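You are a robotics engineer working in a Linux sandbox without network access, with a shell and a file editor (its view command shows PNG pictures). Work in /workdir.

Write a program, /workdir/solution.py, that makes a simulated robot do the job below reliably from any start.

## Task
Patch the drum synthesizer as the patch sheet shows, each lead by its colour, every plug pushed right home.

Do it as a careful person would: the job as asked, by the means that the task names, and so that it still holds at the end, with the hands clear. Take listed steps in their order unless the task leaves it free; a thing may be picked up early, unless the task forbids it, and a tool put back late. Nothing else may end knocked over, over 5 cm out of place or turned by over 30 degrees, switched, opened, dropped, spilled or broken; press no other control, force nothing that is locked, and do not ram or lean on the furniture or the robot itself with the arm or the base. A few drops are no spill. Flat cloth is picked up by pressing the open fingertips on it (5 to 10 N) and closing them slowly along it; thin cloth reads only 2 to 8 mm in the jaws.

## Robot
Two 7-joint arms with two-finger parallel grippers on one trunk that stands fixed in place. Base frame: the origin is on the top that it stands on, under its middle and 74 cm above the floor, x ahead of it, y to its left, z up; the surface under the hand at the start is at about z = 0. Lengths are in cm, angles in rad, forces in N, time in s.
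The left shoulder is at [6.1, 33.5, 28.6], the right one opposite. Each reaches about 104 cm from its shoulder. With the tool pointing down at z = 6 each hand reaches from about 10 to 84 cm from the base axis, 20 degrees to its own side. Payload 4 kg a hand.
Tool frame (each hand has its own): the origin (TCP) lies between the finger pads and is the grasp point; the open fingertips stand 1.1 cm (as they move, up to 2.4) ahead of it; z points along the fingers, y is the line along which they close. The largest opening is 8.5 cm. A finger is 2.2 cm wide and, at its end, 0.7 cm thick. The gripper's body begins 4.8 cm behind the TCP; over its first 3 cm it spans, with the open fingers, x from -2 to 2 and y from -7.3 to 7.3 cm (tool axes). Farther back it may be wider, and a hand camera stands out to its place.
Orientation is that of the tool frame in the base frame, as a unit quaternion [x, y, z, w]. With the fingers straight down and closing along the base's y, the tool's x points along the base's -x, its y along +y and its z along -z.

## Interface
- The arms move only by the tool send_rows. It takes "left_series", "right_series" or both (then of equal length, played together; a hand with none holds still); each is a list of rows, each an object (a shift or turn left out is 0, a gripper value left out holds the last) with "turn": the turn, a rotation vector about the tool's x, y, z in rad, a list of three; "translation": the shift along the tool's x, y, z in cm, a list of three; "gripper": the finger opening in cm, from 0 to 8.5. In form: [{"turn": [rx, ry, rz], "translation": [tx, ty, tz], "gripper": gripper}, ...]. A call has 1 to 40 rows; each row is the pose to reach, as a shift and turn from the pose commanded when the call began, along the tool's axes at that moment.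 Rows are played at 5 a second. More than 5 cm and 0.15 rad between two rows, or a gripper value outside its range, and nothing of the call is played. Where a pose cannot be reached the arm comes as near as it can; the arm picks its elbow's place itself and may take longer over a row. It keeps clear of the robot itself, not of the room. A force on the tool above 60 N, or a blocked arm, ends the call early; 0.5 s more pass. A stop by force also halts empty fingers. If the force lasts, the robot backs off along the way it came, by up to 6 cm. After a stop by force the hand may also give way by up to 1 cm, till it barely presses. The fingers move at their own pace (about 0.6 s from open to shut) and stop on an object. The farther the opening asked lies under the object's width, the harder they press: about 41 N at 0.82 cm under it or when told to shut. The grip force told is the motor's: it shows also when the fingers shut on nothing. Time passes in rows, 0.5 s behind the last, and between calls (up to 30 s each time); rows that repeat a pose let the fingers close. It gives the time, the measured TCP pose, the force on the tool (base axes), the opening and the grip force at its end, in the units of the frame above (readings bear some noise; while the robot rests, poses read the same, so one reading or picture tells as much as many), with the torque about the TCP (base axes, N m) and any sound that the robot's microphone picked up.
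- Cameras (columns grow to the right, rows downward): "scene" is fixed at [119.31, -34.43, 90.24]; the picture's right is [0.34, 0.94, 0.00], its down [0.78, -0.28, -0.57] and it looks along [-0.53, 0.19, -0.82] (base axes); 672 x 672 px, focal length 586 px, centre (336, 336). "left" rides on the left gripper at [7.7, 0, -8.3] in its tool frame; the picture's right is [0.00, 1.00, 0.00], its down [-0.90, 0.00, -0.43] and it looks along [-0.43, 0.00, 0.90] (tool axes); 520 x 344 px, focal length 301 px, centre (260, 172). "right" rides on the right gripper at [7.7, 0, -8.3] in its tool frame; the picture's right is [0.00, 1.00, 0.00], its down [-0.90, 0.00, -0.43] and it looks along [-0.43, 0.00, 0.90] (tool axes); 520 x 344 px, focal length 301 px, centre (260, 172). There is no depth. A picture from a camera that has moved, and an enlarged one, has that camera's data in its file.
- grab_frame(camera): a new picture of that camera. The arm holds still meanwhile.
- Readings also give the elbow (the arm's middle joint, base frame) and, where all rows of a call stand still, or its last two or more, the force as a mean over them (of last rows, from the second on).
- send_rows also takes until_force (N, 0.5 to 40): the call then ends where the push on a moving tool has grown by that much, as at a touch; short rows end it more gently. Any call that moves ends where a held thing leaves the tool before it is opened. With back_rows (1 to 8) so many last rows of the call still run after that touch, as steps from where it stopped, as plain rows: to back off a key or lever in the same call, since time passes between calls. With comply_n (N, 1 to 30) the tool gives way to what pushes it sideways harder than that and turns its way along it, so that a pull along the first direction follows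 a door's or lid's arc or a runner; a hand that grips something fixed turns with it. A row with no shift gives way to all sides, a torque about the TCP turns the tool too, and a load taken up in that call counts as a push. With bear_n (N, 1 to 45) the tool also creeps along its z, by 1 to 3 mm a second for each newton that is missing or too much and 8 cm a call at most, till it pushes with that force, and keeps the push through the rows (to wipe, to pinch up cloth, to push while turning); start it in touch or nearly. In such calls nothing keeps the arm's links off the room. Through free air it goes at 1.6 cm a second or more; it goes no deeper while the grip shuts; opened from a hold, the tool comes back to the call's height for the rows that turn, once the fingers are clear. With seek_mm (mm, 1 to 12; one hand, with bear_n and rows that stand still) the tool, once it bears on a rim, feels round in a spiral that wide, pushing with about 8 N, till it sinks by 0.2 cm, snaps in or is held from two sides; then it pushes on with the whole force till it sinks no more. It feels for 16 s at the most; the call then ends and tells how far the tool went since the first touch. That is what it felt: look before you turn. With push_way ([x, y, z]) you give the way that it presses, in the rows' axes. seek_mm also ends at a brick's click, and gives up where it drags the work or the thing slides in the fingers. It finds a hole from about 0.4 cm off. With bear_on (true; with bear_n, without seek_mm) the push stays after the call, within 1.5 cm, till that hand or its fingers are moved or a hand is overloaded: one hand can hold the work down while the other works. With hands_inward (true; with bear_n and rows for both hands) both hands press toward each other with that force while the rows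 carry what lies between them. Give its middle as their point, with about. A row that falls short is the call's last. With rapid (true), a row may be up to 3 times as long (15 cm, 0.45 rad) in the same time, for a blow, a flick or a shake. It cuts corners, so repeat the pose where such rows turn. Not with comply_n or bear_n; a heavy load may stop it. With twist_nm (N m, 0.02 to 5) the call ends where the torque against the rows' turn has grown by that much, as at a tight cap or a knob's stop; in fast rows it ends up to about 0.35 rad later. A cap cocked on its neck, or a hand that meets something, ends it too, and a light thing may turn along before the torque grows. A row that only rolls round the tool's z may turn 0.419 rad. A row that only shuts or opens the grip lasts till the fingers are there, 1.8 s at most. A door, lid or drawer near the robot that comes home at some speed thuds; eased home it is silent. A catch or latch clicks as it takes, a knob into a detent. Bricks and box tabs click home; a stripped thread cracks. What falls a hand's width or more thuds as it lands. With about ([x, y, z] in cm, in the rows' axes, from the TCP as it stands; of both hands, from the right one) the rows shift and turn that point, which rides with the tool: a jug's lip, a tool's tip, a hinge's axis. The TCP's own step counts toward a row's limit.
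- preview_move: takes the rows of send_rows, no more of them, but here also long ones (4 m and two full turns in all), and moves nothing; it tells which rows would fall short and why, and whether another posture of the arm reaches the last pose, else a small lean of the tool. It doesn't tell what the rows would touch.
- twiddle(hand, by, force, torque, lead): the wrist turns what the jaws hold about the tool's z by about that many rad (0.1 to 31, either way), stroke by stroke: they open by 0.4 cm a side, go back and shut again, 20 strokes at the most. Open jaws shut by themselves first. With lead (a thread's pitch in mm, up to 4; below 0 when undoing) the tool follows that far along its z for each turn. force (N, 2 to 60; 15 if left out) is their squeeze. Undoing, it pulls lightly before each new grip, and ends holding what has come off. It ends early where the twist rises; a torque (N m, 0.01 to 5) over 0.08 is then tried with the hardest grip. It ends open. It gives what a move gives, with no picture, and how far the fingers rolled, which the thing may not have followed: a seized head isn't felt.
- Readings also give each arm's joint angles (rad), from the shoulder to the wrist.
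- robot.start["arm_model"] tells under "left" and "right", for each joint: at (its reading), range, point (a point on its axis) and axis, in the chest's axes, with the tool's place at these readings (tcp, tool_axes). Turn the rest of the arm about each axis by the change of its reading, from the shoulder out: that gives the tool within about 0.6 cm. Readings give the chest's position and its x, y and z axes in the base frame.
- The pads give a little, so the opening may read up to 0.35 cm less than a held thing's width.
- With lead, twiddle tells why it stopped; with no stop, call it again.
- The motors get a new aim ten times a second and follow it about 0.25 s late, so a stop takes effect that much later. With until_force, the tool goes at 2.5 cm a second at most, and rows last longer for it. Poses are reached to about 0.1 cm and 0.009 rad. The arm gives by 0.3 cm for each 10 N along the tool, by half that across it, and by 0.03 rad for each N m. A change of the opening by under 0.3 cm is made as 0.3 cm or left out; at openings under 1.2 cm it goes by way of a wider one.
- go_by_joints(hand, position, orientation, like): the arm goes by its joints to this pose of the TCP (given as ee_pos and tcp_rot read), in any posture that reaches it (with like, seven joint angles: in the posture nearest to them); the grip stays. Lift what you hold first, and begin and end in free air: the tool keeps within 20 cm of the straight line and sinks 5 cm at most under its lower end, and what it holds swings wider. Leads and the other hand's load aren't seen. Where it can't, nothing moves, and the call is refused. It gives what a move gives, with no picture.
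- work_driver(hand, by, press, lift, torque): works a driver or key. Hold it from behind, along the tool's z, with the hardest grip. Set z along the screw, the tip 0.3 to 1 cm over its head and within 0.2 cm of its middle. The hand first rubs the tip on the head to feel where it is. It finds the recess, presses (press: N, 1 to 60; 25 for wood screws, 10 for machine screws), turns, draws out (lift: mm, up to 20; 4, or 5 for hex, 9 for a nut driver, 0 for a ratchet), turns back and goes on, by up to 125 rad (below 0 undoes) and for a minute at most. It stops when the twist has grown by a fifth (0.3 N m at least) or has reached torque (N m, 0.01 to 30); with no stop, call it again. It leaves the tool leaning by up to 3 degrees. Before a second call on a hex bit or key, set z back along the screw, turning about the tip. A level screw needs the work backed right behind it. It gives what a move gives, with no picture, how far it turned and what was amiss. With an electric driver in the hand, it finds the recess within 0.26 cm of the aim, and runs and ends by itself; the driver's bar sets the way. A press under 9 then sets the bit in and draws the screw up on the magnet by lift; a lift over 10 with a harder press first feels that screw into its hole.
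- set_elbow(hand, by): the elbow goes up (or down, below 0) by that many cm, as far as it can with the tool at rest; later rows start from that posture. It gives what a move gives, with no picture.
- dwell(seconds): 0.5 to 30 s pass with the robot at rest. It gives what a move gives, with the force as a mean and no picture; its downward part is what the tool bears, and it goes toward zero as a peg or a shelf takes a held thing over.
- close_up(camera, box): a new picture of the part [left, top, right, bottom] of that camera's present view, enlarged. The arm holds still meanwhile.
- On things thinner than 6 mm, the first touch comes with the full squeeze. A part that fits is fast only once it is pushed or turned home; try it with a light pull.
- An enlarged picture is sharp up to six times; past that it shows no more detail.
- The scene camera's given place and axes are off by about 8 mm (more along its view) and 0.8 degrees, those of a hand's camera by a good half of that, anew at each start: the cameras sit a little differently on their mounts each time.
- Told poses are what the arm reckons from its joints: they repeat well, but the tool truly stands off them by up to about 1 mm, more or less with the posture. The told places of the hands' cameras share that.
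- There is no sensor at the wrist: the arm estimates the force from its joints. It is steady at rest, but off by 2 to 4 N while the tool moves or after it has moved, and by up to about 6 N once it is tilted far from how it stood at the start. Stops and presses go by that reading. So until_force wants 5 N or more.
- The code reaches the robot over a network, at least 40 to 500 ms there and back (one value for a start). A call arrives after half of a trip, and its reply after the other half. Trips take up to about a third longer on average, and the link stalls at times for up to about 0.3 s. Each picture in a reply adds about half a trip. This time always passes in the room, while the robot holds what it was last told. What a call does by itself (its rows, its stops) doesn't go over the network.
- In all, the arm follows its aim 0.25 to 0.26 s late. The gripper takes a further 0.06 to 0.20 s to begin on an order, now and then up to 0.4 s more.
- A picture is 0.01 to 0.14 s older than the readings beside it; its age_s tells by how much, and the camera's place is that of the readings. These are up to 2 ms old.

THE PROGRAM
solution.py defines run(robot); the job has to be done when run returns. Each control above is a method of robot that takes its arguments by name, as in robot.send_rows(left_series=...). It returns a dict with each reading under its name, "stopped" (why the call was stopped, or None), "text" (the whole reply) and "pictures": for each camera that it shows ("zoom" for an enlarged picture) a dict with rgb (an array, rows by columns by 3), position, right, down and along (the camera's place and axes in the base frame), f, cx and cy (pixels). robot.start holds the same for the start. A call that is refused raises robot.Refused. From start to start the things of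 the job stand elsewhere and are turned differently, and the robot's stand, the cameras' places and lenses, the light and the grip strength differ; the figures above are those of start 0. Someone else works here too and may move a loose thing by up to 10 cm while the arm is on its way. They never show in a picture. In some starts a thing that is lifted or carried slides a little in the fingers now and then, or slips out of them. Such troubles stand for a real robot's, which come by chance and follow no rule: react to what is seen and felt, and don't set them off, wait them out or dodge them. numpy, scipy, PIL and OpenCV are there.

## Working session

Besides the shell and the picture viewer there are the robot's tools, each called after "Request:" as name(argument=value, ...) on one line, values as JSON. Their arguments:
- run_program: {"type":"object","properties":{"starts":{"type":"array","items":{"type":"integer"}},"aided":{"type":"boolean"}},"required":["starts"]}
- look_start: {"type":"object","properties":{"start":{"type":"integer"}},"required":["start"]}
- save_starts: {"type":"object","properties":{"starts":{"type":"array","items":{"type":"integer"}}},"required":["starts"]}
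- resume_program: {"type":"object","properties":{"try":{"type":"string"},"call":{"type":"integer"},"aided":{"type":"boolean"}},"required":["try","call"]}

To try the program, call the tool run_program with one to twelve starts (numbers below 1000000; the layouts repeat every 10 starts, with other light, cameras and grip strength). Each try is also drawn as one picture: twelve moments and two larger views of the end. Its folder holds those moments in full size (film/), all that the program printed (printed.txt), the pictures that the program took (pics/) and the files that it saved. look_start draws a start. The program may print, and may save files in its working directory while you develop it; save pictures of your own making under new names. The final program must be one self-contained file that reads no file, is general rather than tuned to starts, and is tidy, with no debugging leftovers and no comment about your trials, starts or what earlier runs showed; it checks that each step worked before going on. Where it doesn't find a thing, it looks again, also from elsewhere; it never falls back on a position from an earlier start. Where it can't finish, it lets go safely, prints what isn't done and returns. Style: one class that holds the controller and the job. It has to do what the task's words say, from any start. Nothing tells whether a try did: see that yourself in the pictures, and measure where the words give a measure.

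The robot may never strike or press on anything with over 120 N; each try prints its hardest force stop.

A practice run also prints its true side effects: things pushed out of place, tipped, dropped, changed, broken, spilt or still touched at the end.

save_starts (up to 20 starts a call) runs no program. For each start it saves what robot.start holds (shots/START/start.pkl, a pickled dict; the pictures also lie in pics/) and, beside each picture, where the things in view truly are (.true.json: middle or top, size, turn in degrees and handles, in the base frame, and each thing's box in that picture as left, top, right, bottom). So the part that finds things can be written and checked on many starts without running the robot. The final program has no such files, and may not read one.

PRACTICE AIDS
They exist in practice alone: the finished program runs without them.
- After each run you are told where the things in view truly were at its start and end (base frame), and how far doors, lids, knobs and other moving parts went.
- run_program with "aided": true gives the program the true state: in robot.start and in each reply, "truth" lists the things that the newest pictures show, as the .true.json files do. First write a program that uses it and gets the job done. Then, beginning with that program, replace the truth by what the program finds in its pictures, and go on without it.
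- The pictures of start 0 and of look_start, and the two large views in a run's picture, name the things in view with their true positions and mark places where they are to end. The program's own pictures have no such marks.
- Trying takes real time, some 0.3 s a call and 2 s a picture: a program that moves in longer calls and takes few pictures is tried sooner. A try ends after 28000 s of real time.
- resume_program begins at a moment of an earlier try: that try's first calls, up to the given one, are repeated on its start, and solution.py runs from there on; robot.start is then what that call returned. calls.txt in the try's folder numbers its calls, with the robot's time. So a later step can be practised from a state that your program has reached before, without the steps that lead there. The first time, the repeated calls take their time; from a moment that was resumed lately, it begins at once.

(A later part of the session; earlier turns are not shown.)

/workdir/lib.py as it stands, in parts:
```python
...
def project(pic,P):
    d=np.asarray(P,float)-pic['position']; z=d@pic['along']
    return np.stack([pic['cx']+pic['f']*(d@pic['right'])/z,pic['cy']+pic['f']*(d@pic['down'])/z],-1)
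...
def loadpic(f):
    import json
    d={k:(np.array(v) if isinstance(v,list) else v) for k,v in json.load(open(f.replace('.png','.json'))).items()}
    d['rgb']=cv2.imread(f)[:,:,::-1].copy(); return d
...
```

View /tmp/m.png

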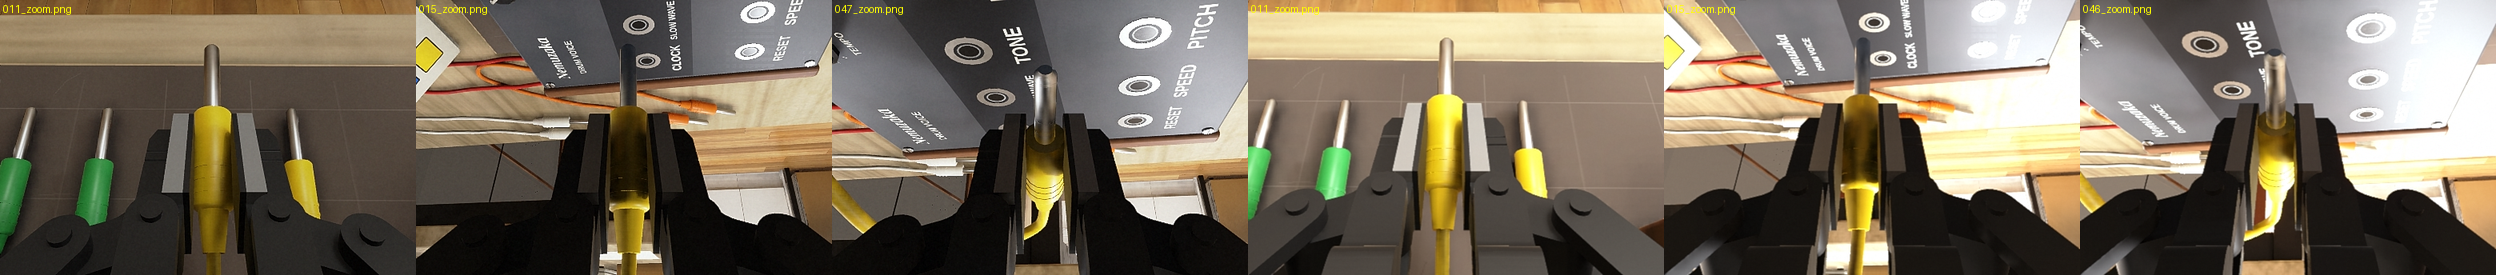

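```bash
cd /workdir
cat > t2.py <<'E'
from lib import *
def rect(p,x0,x1,y0,y1,z,s):
    X,Y=np.meshgrid(np.arange(x0,x1,-1/s),np.arange(y0,y1,1/s))
    uv=project(p,np.stack([X,Y,0*X+z],-1)).astype(np.float32)-0.5
    im=cv2.remap(p['rgb'],uv[...,0],uv[...,1],cv2.INTER_CUBIC)
    for x in range(int(x1),int(x0)+1,2): cv2.putText(im,str(x),(int((x0-x)*s)-8,22),0,0.4,(0,255,255)); cv2.line(im,(int((x0-x)*s),0),(int((x0-x)*s),8),(0,255,255))
    for y in range(int(y0),int(y1)+1,2): cv2.putText(im,str(y),(10,int((y-y0)*s)+4),0,0.4,(0,255,255)); cv2.line(im,(0,int((y-y0)*s)),(8,int((y-y0)*s)),(0,255,255))
    return im
p=loadpic('runs/006_start1/pics/049_zoom.png')
cv2.imwrite('/tmp/m.png',rect(p,82,40,12,38,6.7,30)[:,:,::-1])
E
python3 t2.py
```

```text
(no output)
```

View /tmp/m.png

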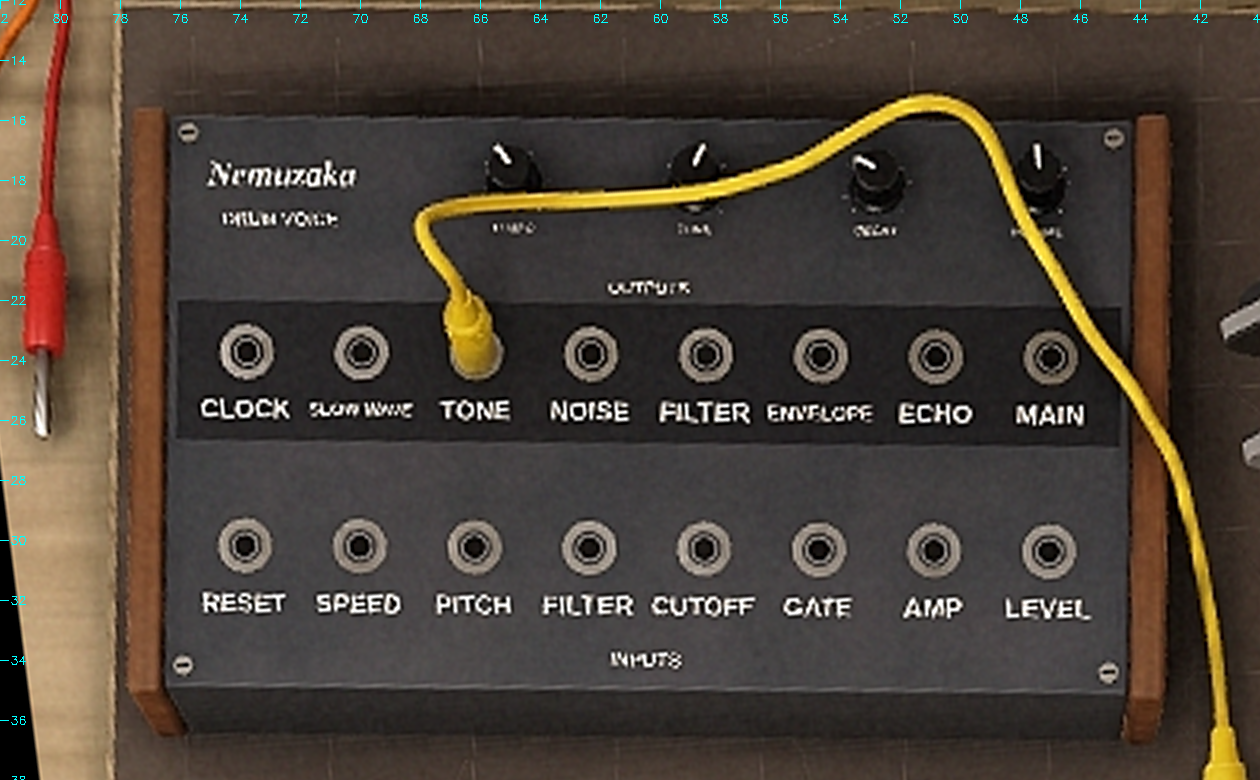

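```bash
cd /workdir; ls; cat lib.py; cat solution.py
```

```text
__pycache__
lib.py
mont.py
pics
runs
shots
solution.py
start0
t1.py
t2.py
import numpy as np, pickle, cv2
from scipy.spatial.transform import Rotation as Rot
np.set_printoptions(precision=3,suppress=True,linewidth=160)
Z=np.array([0,0,1.])
def unit(v):
    v=np.asarray(v,float); return v/np.linalg.norm(v)
def rot(v): return Rot.from_rotvec(v).as_matrix()
def rotvec(R): return Rot.from_matrix(R).as_rotvec()
def frame(z,x):
    z=unit(z); x=np.asarray(x,float); x=unit(x-z*(x@z)); return np.column_stack([x,np.cross(z,x),z])
def hd(deg): return np.array([np.cos(np.radians(deg)),np.sin(np.radians(deg)),0])
CAM=np.array([7.7,0,-8.3]); CAMZ=unit([-0.4305,0,0.9026]); CAMD=unit([-0.9026,0,-0.4305])
def look_pose(campos,target,down):
    """tool pose so camera at campos looks at target with picture-down about `down`"""
    a=unit(np.asarray(target,float)-campos); d=np.asarray(down,float); d=unit(d-a*(d@a)); r=np.cross(d,a)
    R=np.column_stack([r,d,a])@np.column_stack([[0,1,0],CAMD,CAMZ]).T
    return np.asarray(campos,float)-R@CAM,R
def project(pic,P):
    d=np.asarray(P,float)-pic['position']; z=d@pic['along']
    return np.stack([pic['cx']+pic['f']*(d@pic['right'])/z,pic['cy']+pic['f']*(d@pic['down'])/z],-1)
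def ray(pic,uv):
    uv=np.asarray(uv,float)
    return pic['along']+((uv[...,0:1]-pic['cx'])*pic['right']+(uv[...,1:2]-pic['cy'])*pic['down'])/pic['f']
def onplane(pic,uv,z):
    r=ray(pic,uv); return pic['position']+r*((z-pic['position'][2])/r[...,2:3])
def loadpic(f):
    import json
    d={k:(np.array(v) if isinstance(v,list) else v) for k,v in json.load(open(f.replace('.png','.json'))).items()}
    d['rgb']=cv2.imread(f)[:,:,::-1].copy(); return d
class Bot:
    def __init__(s,robot):
        s.r=robot; s.last=robot.start; s.cmd={h:s.pose(h) for h in('left','right')}
    def pose(s,h): return np.array(s.last[h+'_ee_pos'],float),Rot.from_quat(s.last[h+'_tcp_rot']).as_matrix()
    def q(s,h): return np.array(s.last[h+'_joint angles'])
    def take(s,r):
        if 'left_ee_pos' in r: s.last=r
        return r
    def rows(s,h,poses,grip=None,**kw):
        p0,R0=s.cmd[h]; rows=[]
        for p,R in poses:
            d={'translation':(R0.T@(p-p0)).tolist(),'turn':rotvec(R0.T@R).tolist()}
            if grip is not None: d['gripper']=grip
            rows.append(d)
        r=s.take(s.r.send_rows(**{h+'_series':rows},**kw))
        s.cmd[h]=poses[-1]
        m=s.pose(h)
        if r['stopped'] or kw or np.linalg.norm(m[0]-poses[-1][0])>0.5:
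            s.cmd[h]=m
            if not kw: print('  !!',h,r['stopped'],'off',m[0]-poses[-1][0], r['text'][:300].replace('\n','; '))
        return r
    def path(s,a,b,step=3,astep=0.12):
        w=rotvec(a[1].T@b[1]); n=int(max(1,np.ceil(np.linalg.norm(b[0]-a[0])/step),np.ceil(np.linalg.norm(w)/astep)))
        return [(a[0]+(b[0]-a[0])*t,a[1]@rot(w*t)) for t in np.arange(1,n+1)/n]
    def move(s,h,p,R=None,grip=None,step=3,astep=0.12,**kw):
        R=s.cmd[h][1] if R is None else R
        P=s.path(s.cmd[h],(np.asarray(p,float),R),step,astep)
        for i in range(0,len(P),40): r=s.rows(h,P[i:i+40],grip,**kw)
        return r
    def grip(s,h,w): return s.rows(h,[s.cmd[h]],w)
    def jump(s,h,p,R,like=None):
        kw={} if like is None else {'like':[float(x) for x in like]}
        r=s.take(s.r.go_by_joints(hand=h,position=[float(x) for x in p],orientation=Rot.from_matrix(R).as_quat().tolist(),**kw))
        s.cmd[h]=(np.asarray(p,float),R)
        if r['stopped']: print('  !! jump',r['stopped']); s.cmd[h]=s.pose(h)
        return r
    def pic(s,c): return s.take(s.r.grab_frame(camera=c))['pictures'][c]
    def zoom(s,c,box): return s.take(s.r.close_up(camera=c,box=[float(x) for x in box]))['pictures']['zoom']

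def turns(axis,ang):
    K=np.array([[0,-axis[2],axis[1]],[axis[2],0,-axis[0]],[-axis[1],axis[0],0]])
    return np.eye(3)+np.sin(ang)[...,None,None]*K+(1-np.cos(ang))[...,None,None]*(K@K)
def wrap(a): return (a+np.pi)%(2*np.pi)-np.pi
class Arm:
    def __init__(s,m,chest):
        R=np.eye(3);t=np.zeros(3); P=[];A=[]
        for a,p,q in zip(m['axis'],m['point'],m['at']):
            a=unit(a);p=np.array(p); P.append(R@p+t);A.append(R@a)
            Ri=rot(-a*q); t=t+R@(p-Ri@p); R=R@Ri
        s.P=np.array(P)+chest; s.A=np.array(A); s.tcp=R@np.array(m['tcp'])+t+chest
        s.R0=Rot.from_matrix(R@np.array(m['tool_axes']).T).as_matrix()
        s.lo,s.hi=np.array(m['range']).T
        s.sign=np.sign(s.A.sum(1))
        s.S=np.array([s.P[0,0],s.P[0,1],s.P[1,2]])
        s.L=(s.P[3,2]-s.P[1,2],s.P[5,2]-s.P[3,2],s.tcp[2]-s.P[5,2])
    def fk(s,q):
        q=np.asarray(q,float); R=np.broadcast_to(np.eye(3),q.shape[:-1]+(3,3)); t=np.zeros(q.shape[:-1]+(3,)); J=[]
        for i in range(7):
            J.append(R@s.P[i]+t); Ri=turns(s.A[i],q[...,i]); t=t+np.einsum('...ij,...j->...i',R,s.P[i]-Ri@s.P[i]); R=R@Ri
        return R@s.tcp+t,R@s.R0,np.stack(J,-2)
    def ideal(s,p,R,psi,b1,b2):
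        L1,L2,L3=s.L
        d=p-L3*R[...,2]-s.S; n=np.linalg.norm(d,axis=-1); d=d/n[...,None]
        n=np.clip(n,abs(L1-L2)+1e-3,L1+L2-1e-3)
        t4=np.arccos((n*n-L1*L1-L2*L2)/(2*L1*L2)); al=np.arccos((n*n+L1*L1-L2*L2)/(2*n*L1))
        side=np.cross(Z,d); side/=np.linalg.norm(side,axis=-1,keepdims=True)+1e-9; up=np.cross(d,side)
        e=np.cos(psi)[...,None]*up+np.sin(psi)[...,None]*side
        z=np.cos(al)[...,None]*d+np.sin(al)[...,None]*e; y=np.cross(e,d); y=np.broadcast_to(y,z.shape)
        R3=np.stack([np.cross(y,z),y,z],-1)
        def zyz(M,b): return np.arctan2(b*M[...,1,2],b*M[...,0,2]),b*np.arccos(np.clip(M[...,2,2],-1,1)),np.arctan2(b*M[...,2,1],-b*M[...,2,0])
        M=np.swapaxes(R3@turns(np.array([0,1.,0]),t4),-1,-2)@R@s.R0.T
        return np.stack(np.broadcast_arrays(*zyz(R3,b1),t4,*zyz(M,b2)),-1)*s.sign
    def ik(s,p,R,psi,b1=1,b2=1):
        p=np.asarray(p,float); psi=np.asarray(psi,float); aim=p
        for _ in range(4):
            q=s.ideal(aim,R,psi,b1,b2); got,_,J=s.fk(q); aim=aim+p-got
        m=np.minimum(q-s.lo,s.hi-q).min(-1)
        return q,np.where(np.linalg.norm(got-p,axis=-1)<0.3,m,-1),J
def arms(start): return {h:Arm(start['arm_model'][h],np.array(start['chest position'])) for h in('left','right')}
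def best_q(arm,p,R,q0=None):
    psi=np.radians(np.arange(-80,81,5.))[:,None]; b2=np.array([1,-1])[None,:]
    q,m,J=arm.ik(p,R,psi,1,b2)
    cost=abs(psi)+0*b2+10*np.maximum(0.3-m,0)+(0 if q0 is None else 0.3*abs(q-q0).sum(-1))+1e3*(m<0.03)
    i=np.unravel_index(cost.argmin(),cost.shape)
    return q[i],m[i],float(psi[i[0],0])
import sys,time; sys.path.insert(0,'/workdir')
from lib import *
def run(robot):
    T0=time.time()
    b=Bot(robot); A=arms(robot.start); h='left'
    def go(h,p,R):
        q,m,_=best_q(A[h],p,R,b.q(h))
        try: r=b.jump(h,p,R,q); print('went',q,b.q(h),r['time_s'])
        except robot.Refused as e: print('refused',e,q,m)
    def show(tag,r): print(tag,(r['stopped'] or '')[22:70],r['time_s'],round(time.time()-T0),r['left_ee_pos'],r['left_wrist_force'],r.get('left_mean force'),r['left_gripper_width'],r.get('heard'),r.get('the left tool went since the first touch'),[(t['centre'],t['yaw'],t['tilt']) for t in r['truth'] if 'yellow jack plug' in t['name'] and t['centre'][2]>3])
    def gpose(g,a,th,d=0.55):
        th=np.radians(th); R=frame(np.sin(th)*a-np.cos(th)*Z,a)
        c=np.array([-1.1,0,2.4]); up=R.T@Z; al=R.T@a
        s=np.clip(d*(1/np.tan(max(th,1e-3))-np.tan(th))*0.5,-1.1,1.1)
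        gl=c+up*d+al*s
        return g-R@gl,R,gl
    a=hd(90); g=np.array([35.9,37.9,1.75])-1.2*a
    p,R,gl=gpose(g,a,58); b.move('right',[35,-25,40.]); go(h,p+[0,0,8],R); b.grip(h,2.8); b.move(h,p+Z)
    show('touch',b.move(h,p-0.5*Z,step=0.2,until_force=5)); print(p); b.move(h,p); show('shut',b.grip(h,0.0))
    show('up',b.move(h,p+6*Z)); b.zoom(h,[160,120,360,344])
    be=np.radians(32); hh=hd(-10); R2=frame(np.sin(be)*hh-np.cos(be)*Z,-hh)
    J=np.array([67.1,23.4,6.7]); p2=J+Z*5.0-R2@gl; way=(R2.T@-Z).tolist()
    b.move(h,p+16*Z,step=5); show('carry',b.move(h,p2+[0,0,4],R2,step=3,astep=0.12)); b.zoom(h,[160,120,360,344])
    for off in ([0,0,0],[0.2,0,0],[0,0.35,0],[-0.55,0,0]):
        print('--',off); b.move(h,p2+off+0.5*Z,R2)
        show('push',b.move(h,p2+off-3.4*Z,R2,step=0.5,until_force=6))
        show('seek',b.rows(h,[b.cmd[h]]*2,bear_n=25,seek_mm=6,push_way=way)); print(b.cmd[h][0]-p2)
        show('tug',b.move(h,b.cmd[h][0]+0.6*Z,step=0.1,until_force=4))
        show('pull',b.move(h,b.cmd[h][0]+4*Z,step=1))
    b.move(h,p2+[1.5,2.5,1],R2); show('panel',b.move(h,p2+[1.5,2.5,-1],step=0.2,until_force=5)); b.zoom(h,[160,120,360,344])
    R3=rot(R2[:,1]*0.26)@R2; g=b.cmd[h][0]+R2@gl+Z; b.move(h,g-R3@gl,R3); show('tilted',b.last)
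    show('tilted press 5',b.move(h,b.cmd[h][0]-2.5*Z,step=0.2,until_force=5))
    show('tilted press 10',b.move(h,b.cmd[h][0]-1.5*Z,step=0.2,until_force=10))
```

View /workdir/start0/pics/000_scene.png

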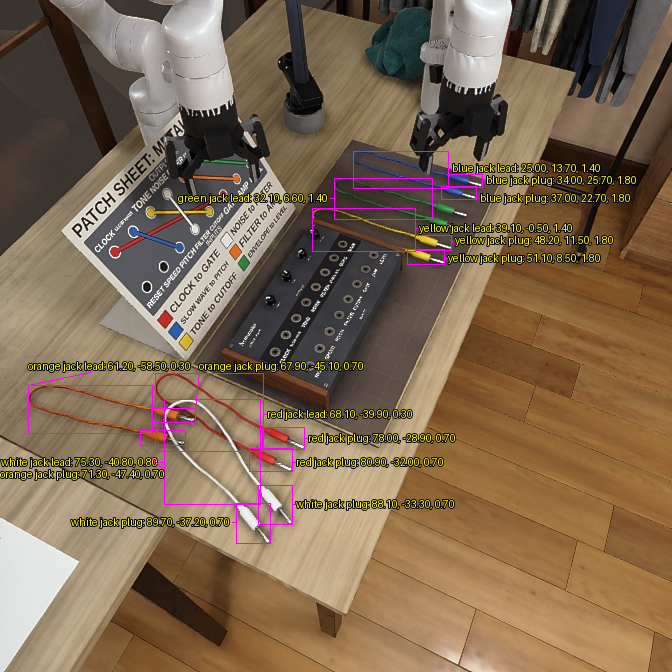

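```bash
cd /workdir; cat mont.py t2.py; python3 mont.py 3 0.8 shots/{1,2,3,4,5,6}/pics/000_scene.png; cp /tmp/m.png /tmp/m1.png; python3 mont.py 2 0.9 shots/{7,8,9,10}/pics/000_scene.png; cp /tmp/m.png /tmp/m2.png; python3 - <<'E'
import json
for s in range(10):
    t=json.load(open(f'shots/{s}/pics/000_scene.true.json'))
    if s==0: print(json.dumps(t)[:1500])
E
```

```text
import sys
from PIL import Image, ImageDraw
def mont(files,out,cols=2,scale=1.0):
    ims=[Image.open(f).convert('RGB') for f in files]
    ims=[i.resize((int(i.width*scale),int(i.height*scale)),Image.LANCZOS) if scale!=1 else i for i in ims]
    w=max(i.width for i in ims);h=max(i.height for i in ims)
    rows=(len(ims)+cols-1)//cols
    m=Image.new('RGB',(w*cols,h*rows))
    for k,(i,f) in enumerate(zip(ims,files)):
        ImageDraw.Draw(i).text((3,3),f.split('/')[-1],fill=(255,255,0))
        m.paste(i,((k%cols)*w,(k//cols)*h))
    m.save(out)
if __name__=='__main__':
    mont(sys.argv[3:],'/tmp/m.png',int(sys.argv[1]),float(sys.argv[2]))
from lib import *
def rect(p,x0,x1,y0,y1,z,s):
    X,Y=np.meshgrid(np.arange(x0,x1,-1/s),np.arange(y0,y1,1/s))
    uv=project(p,np.stack([X,Y,0*X+z],-1)).astype(np.float32)-0.5
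    im=cv2.remap(p['rgb'],uv[...,0],uv[...,1],cv2.INTER_CUBIC)
    for x in range(int(x1),int(x0)+1,2): cv2.putText(im,str(x),(int((x0-x)*s)-8,22),0,0.4,(0,255,255)); cv2.line(im,(int((x0-x)*s),0),(int((x0-x)*s),8),(0,255,255))
    for y in range(int(y0),int(y1)+1,2): cv2.putText(im,str(y),(10,int((y-y0)*s)+4),0,0.4,(0,255,255)); cv2.line(im,(0,int((y-y0)*s)),(8,int((y-y0)*s)),(0,255,255))
    return im
p=loadpic('runs/006_start1/pics/049_zoom.png')
cv2.imwrite('/tmp/m.png',rect(p,82,40,12,38,6.7,30)[:,:,::-1])
{"time_s": 0.0, "things": [{"name": "red jack lead", "centre": [68.1, -39.9, 0.3], "corners": [[59.5, -44.3, 0.2], [61.6, -47.0, 0.2], [78.3, -34.5, 0.7], [75.4, -31.4, 0.7]], "top_z": 0.7, "box": [155, 373, 263, 451]}, {"name": "red jack plug", "centre": [80.9, -32.0, 0.7], "size": [1.3, 1.3, 7.6], "yaw": 134.0, "tilt": 90, "foot_top_z": [0.0, 1.3], "box": [249, 448, 292, 471]}, {"name": "red jack plug", "centre": [78.0, -28.9, 0.7], "size": [1.3, 1.3, 7.6], "yaw": 134.0, "tilt": 90, "foot_top_z": [0.0, 1.3], "box": [262, 427, 304, 449]}, {"name": "blue jack lead", "centre": [25.0, 13.7, 1.4], "corners": [[31.5, 23.1, 1.8], [16.8, 8.0, 1.3], [18.8, 5.7, 1.3], [34.4, 20.1, 1.8]], "top_z": 1.8, "box": [353, 151, 448, 188]}, {"name": "blue jack plug", "centre": [37.0, 22.7, 1.8], "size": [1.3, 1.3, 7.6], "yaw": 135.0, "tilt": 90, "foot_top_z": [1.1, 2.4], "box": [441, 186, 476, 199]}, {"name": "blue jack plug", "centre": [34.0, 25.7, 1.8], "size": [1.3, 1.3, 7.6], "yaw": 135.0, "tilt": 90, "foot_top_z": [1.1, 2.4], "box": [448, 174, 482, 187]}, {"name": "yellow jack lead", "centre": [39.1, -0.5, 1.4], "corners": [[45.6, 9.0, 1.8], [31.3, -7.2, 1.3], [32.9, -8.8, 1.3], [48.6, 6.0, 1.8]], "top_z": 1.8, "box": [312, 208, 415, 251]}, {"name": "yellow jack plug", "centre":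 [51.1, 8.5, 1.8], "size": [1.3, 1.3, 7.6], "yaw": 135.0, "tilt": 90, "foot_top_z": [1.1, 2.4], "box": [407, 249, 444, 264]}, {"name": "yellow jack plug", "centre": [48.2, 11.5, 1.8], "size": [1.3, 1.3, 7.6], "yaw"
```

View /tmp/m1.png

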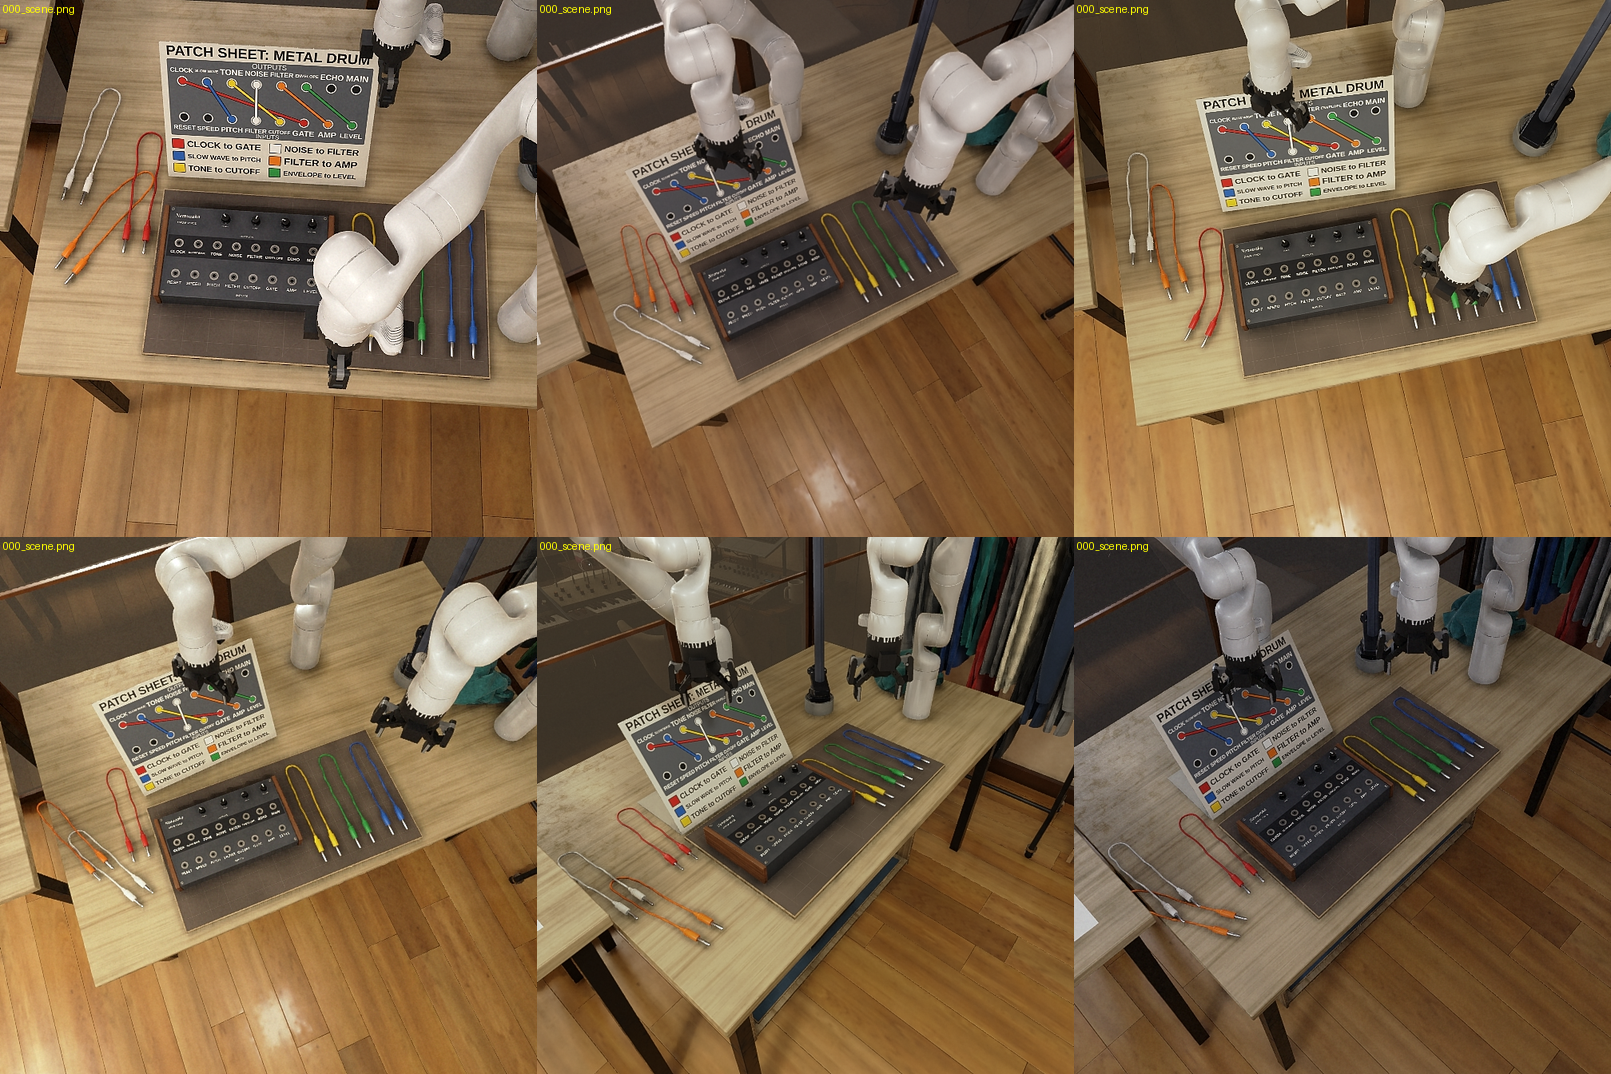

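View /tmp/m2.png

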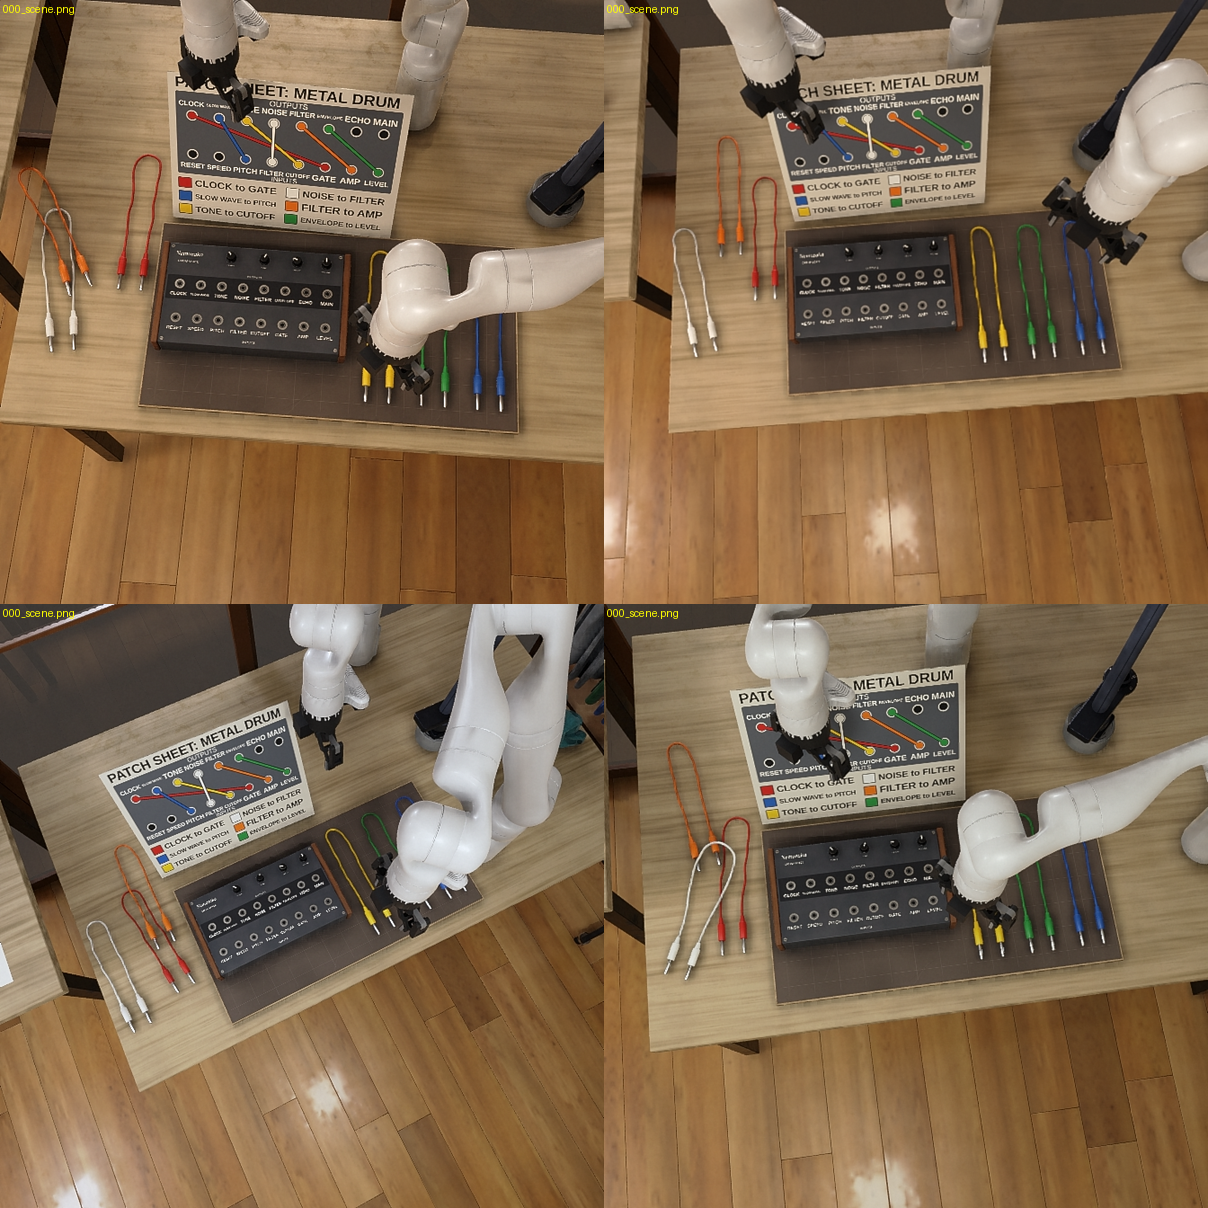

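```bash
cd /workdir; python3 - <<'E'
import json,pickle,numpy as np
for s in range(10):
    T={}
    for k in (s,s+10):
      for c in ('scene','left','right'):
        for t in json.load(open(f'shots/{k}/pics/000_{c}.true.json'))['things']:
            T[(t['name'],tuple(np.round(t['centre'],0)))]=t
    print(s,[(n[0][:3]+n[0][-4:],t['centre'][:2],t.get('yaw')) for n,t in T.items() if 'lead' not in n[0]][:15])
E
```

```text
0 [('redplug', [80.9, -32.0], 134.0), ('redplug', [78.0, -28.9], 134.0), ('bluplug', [37.0, 22.7], 135.0), ('bluplug', [34.0, 25.7], 135.0), ('yelplug', [51.1, 8.5], 135.0), ('yelplug', [48.2, 11.5], 135.0), ('whiplug', [89.7, -37.2], 112.0), ('whiplug', [88.1, -33.3], 112.0), ('oraplug', [71.3, -47.4], 146.0), ('oraplug', [67.9, -45.1], 146.0)]
1 [('redplug', [86.9, 20.2], 179.0), ('redplug', [82.7, 20.2], 179.0), ('bluplug', [20.1, 38.0], 180.0), ('bluplug', [15.9, 38.0], 180.0), ('yelplug', [40.1, 37.9], 180.0), ('yelplug', [35.9, 37.9], 180.0), ('whiplug', [100.9, 9.3], 171.0), ('whiplug', [96.8, 10.0], 171.0), ('oraplug', [98.7, 24.9], 153.0), ('oraplug', [96.0, 28.3], 149.0), ('greplug', [30.1, 38.0], 180.0)]
2 [('redplug', [72.2, -43.6], 135.0), ('redplug', [69.2, -40.7], 135.0), ('bluplug', [38.7, 18.1], 133.0), ('bluplug', [35.8, 21.2], 133.0), ('yelplug', [52.4, 3.5], 133.0), ('yelplug', [49.5, 6.6], 133.0), ('whiplug', [83.0, -35.0], 171.0), ('whiplug', [78.8, -34.4], 171.0), ('oraplug', [73.9, -54.1], 128.0), ('oraplug', [71.3, -50.7], 128.0)]
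3 [('redplug', [84.8, -42.1], 101.0), ('redplug', [84.0, -37.9], 101.0), ('bluplug', [40.9, 12.9], 134.0), ('bluplug', [37.9, 15.9], 134.0), ('yelplug', [54.8, -1.4], 134.0), ('yelplug', [51.9, 1.6], 134.0), ('whiplug', [78.1, -64.8], 131.0), ('whiplug', [75.3, -61.6], 131.0), ('oraplug', [80.5, -52.8], 145.0), ('oraplug', [77.1, -50.4], 145.0)]
4 [('redplug', [82.8, -54.3], 135.0), ('redplug', [79.8, -51.3], 135.0), ('bluplug', [49.4, 7.5], 134.0), ('bluplug', [46.5, 10.5], 134.0), ('yelplug', [63.4, -6.9], 134.0), ('yelplug', [60.4, -3.9], 134.0), ('whiplug', [94.0, -47.6], 164.0), ('whiplug', [89.8, -46.8], 164.0), ('oraplug', [91.8, -61.1], 159.0), ('oraplug', [87.9, -59.5], 160.0)]
5 [('redplug', [66.8, -42.0], 134.0), ('redplug', [63.9, -39.0], 134.0), ('bluplug', [37.0, 22.7], 135.0), ('bluplug', [34.0, 25.7], 135.0), ('yelplug', [51.1, 8.5], 135.0), ('yelplug', [48.2, 11.5], 135.0), ('whiplug', [79.6, -50.4], 141.0), ('whiplug', [76.3, -47.7], 141.0), ('oraplug', [87.2, -35.1], 145.0), ('oraplug', [83.8, -32.7], 145.0)]
6 [('redplug', [75.5, -33.4], 134.0), ('redplug', [72.6, -30.4], 134.0), ('bluplug', [37.0, 22.7], 135.0), ('bluplug', [34.0, 25.7], 135.0), ('yelplug', [51.1, 8.5], 135.0), ('yelplug', [48.2, 11.5], 135.0), ('whiplug', [82.7, -47.7], 139.0), ('whiplug', [79.1, -44.7], 142.0), ('oraplug', [87.6, -35.7], 163.0), ('oraplug', [83.6, -34.4], 163.0)]
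7 [('redplug', [72.2, -43.6], 135.0), ('redplug', [69.2, -40.7], 135.0), ('bluplug', [38.0, 16.7], 135.0), ('bluplug', [35.0, 19.7], 135.0), ('yelplug', [52.1, 2.5], 135.0), ('yelplug', [49.1, 5.5], 135.0), ('whiplug', [89.4, -42.4], 149.0), ('whiplug', [85.9, -39.9], 145.0), ('oraplug', [81.0, -49.2], 158.0), ('oraplug', [77.2, -48.5], 164.0)]
8 [('redplug', [72.2, -36.6], 135.0), ('redplug', [69.2, -33.6], 135.0), ('bluplug', [37.0, 22.7], 135.0), ('bluplug', [34.0, 25.7], 135.0), ('yelplug', [51.1, 8.5], 135.0), ('yelplug', [48.2, 11.5], 135.0), ('whiplug', [89.3, -37.9], 147.0), ('whiplug', [85.8, -35.6], 147.0), ('oraplug', [70.1, -49.2], 137.0), ('oraplug', [67.0, -46.3], 137.0)]
9 [('redplug', [89.0, 29.8], -172.0), ('redplug', [84.8, 29.5], -171.0), ('bluplug', [19.8, 38.3], -180.0), ('yelplug', [39.8, 38.4], -180.0), ('yelplug', [35.6, 38.4], -180.0), ('whiplug', [101.2, 33.7], -175.0), ('whiplug', [97.0, 33.4], -175.0), ('oraplug', [88.9, 18.1], -178.0), ('oraplug', [84.6, 18.0], -178.0), ('greplug', [25.6, 38.4], -180.0), ('bluplug', [15.6, 38.3], -180.0)]
```

```bash
cd /workdir; ls runs; ls runs/009_start1 runs/009_start1/pics | head -40; tail -c 1500 runs/009_start1/printed.txt
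```

```text
002_start1
003_start1
004_start1
005_start1
006_start1
007_start1
008_start1
009_start1
009_start11
runs/009_start1:
calls.txt
film
film.png
pics
printed.txt
solution.py

runs/009_start1/pics:
000_left.json
000_left.png
000_right.json
000_right.png
000_scene.json
000_scene.png
011_zoom.json
011_zoom.png
015_zoom.json
015_zoom.png
047_zoom.json
047_zoom.png
 [-0.4, 0.9, 1.1] None 1.32 None None [([67.0, 23.9, 10.5], -100.0, 9)]
seek  72.3 183 [65.03, 23.68, 11.59] [2.3, -1.5, 7.8] [0.06, 0.43, 6.96] 1.32 None [-0.53, -0.33, -1.14] [([66.1, 23.6, 9.7], -101.0, 40)]
[-0.44  -0.007 -1.294]
tug  74.6 188 [64.77, 24.0, 11.57] [0.0, 0.1, 2.3] None 1.32 None None [([65.8, 23.9, 9.7], -100.0, 41)]
pull  76.4 192 [64.72, 23.94, 15.57] [-0.2, -1.4, -0.1] None 1.32 None None [([65.8, 23.8, 13.6], -100.0, 41)]
-- [-0.55, 0, 0]
push  hand): the force on the tool changed by as much 79.7 202 [64.92, 23.63, 11.52] [0.2, 1.8, 0.2] None 1.32 None None [([66.0, 23.5, 9.6], -100.0, 41)]
seek  hand): it sank and bears again, or is held from 88.9 235 [65.02, 23.6, 9.36] [-0.3, 1.3, -0.2] [-0.01, 0.67, 9.44] 1.32 None [0.04, -0.05, -2.15] [([66.1, 23.5, 7.9], -99.0, 76)]
[-0.45  -0.087 -3.524]
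tug  91.1 241 [65.0, 23.58, 9.91] [-1.4, 2.0, -0.6] None 1.32 None None [([66.1, 23.5, 8.4], -99.0, 76)]
pull  92.9 246 [65.01, 23.59, 13.98] [0.2, 3.0, -2.7] None 1.32 None None [([66.1, 23.5, 12.5], -99.0, 76)]
panel  97.3 258 [67.0, 26.23, 11.86] [-0.5, 0.5, 0.4] None 1.32 None None [([68.1, 26.1, 10.4], -100.0, 76)]
tilted  99.6 263 [67.32, 26.13, 13.26] [1.2, 0.3, 0.3] None 1.32 None None [([68.0, 26.1, 11.5], -100.0, 90)]
tilted press 5  103.1 273 [67.31, 26.15, 10.75] [0.1, 0.8, 1.5] None 1.32 None None [([68.0, 26.1, 9.0], -100.0, 90)]
tilted press 10  105.8 280 [67.37, 26.08, 9.35] [-0.5, -0.3, 3.1] None 1.32 None None [([68.0, 26.1, 7.6], -100.0, 90)]
```

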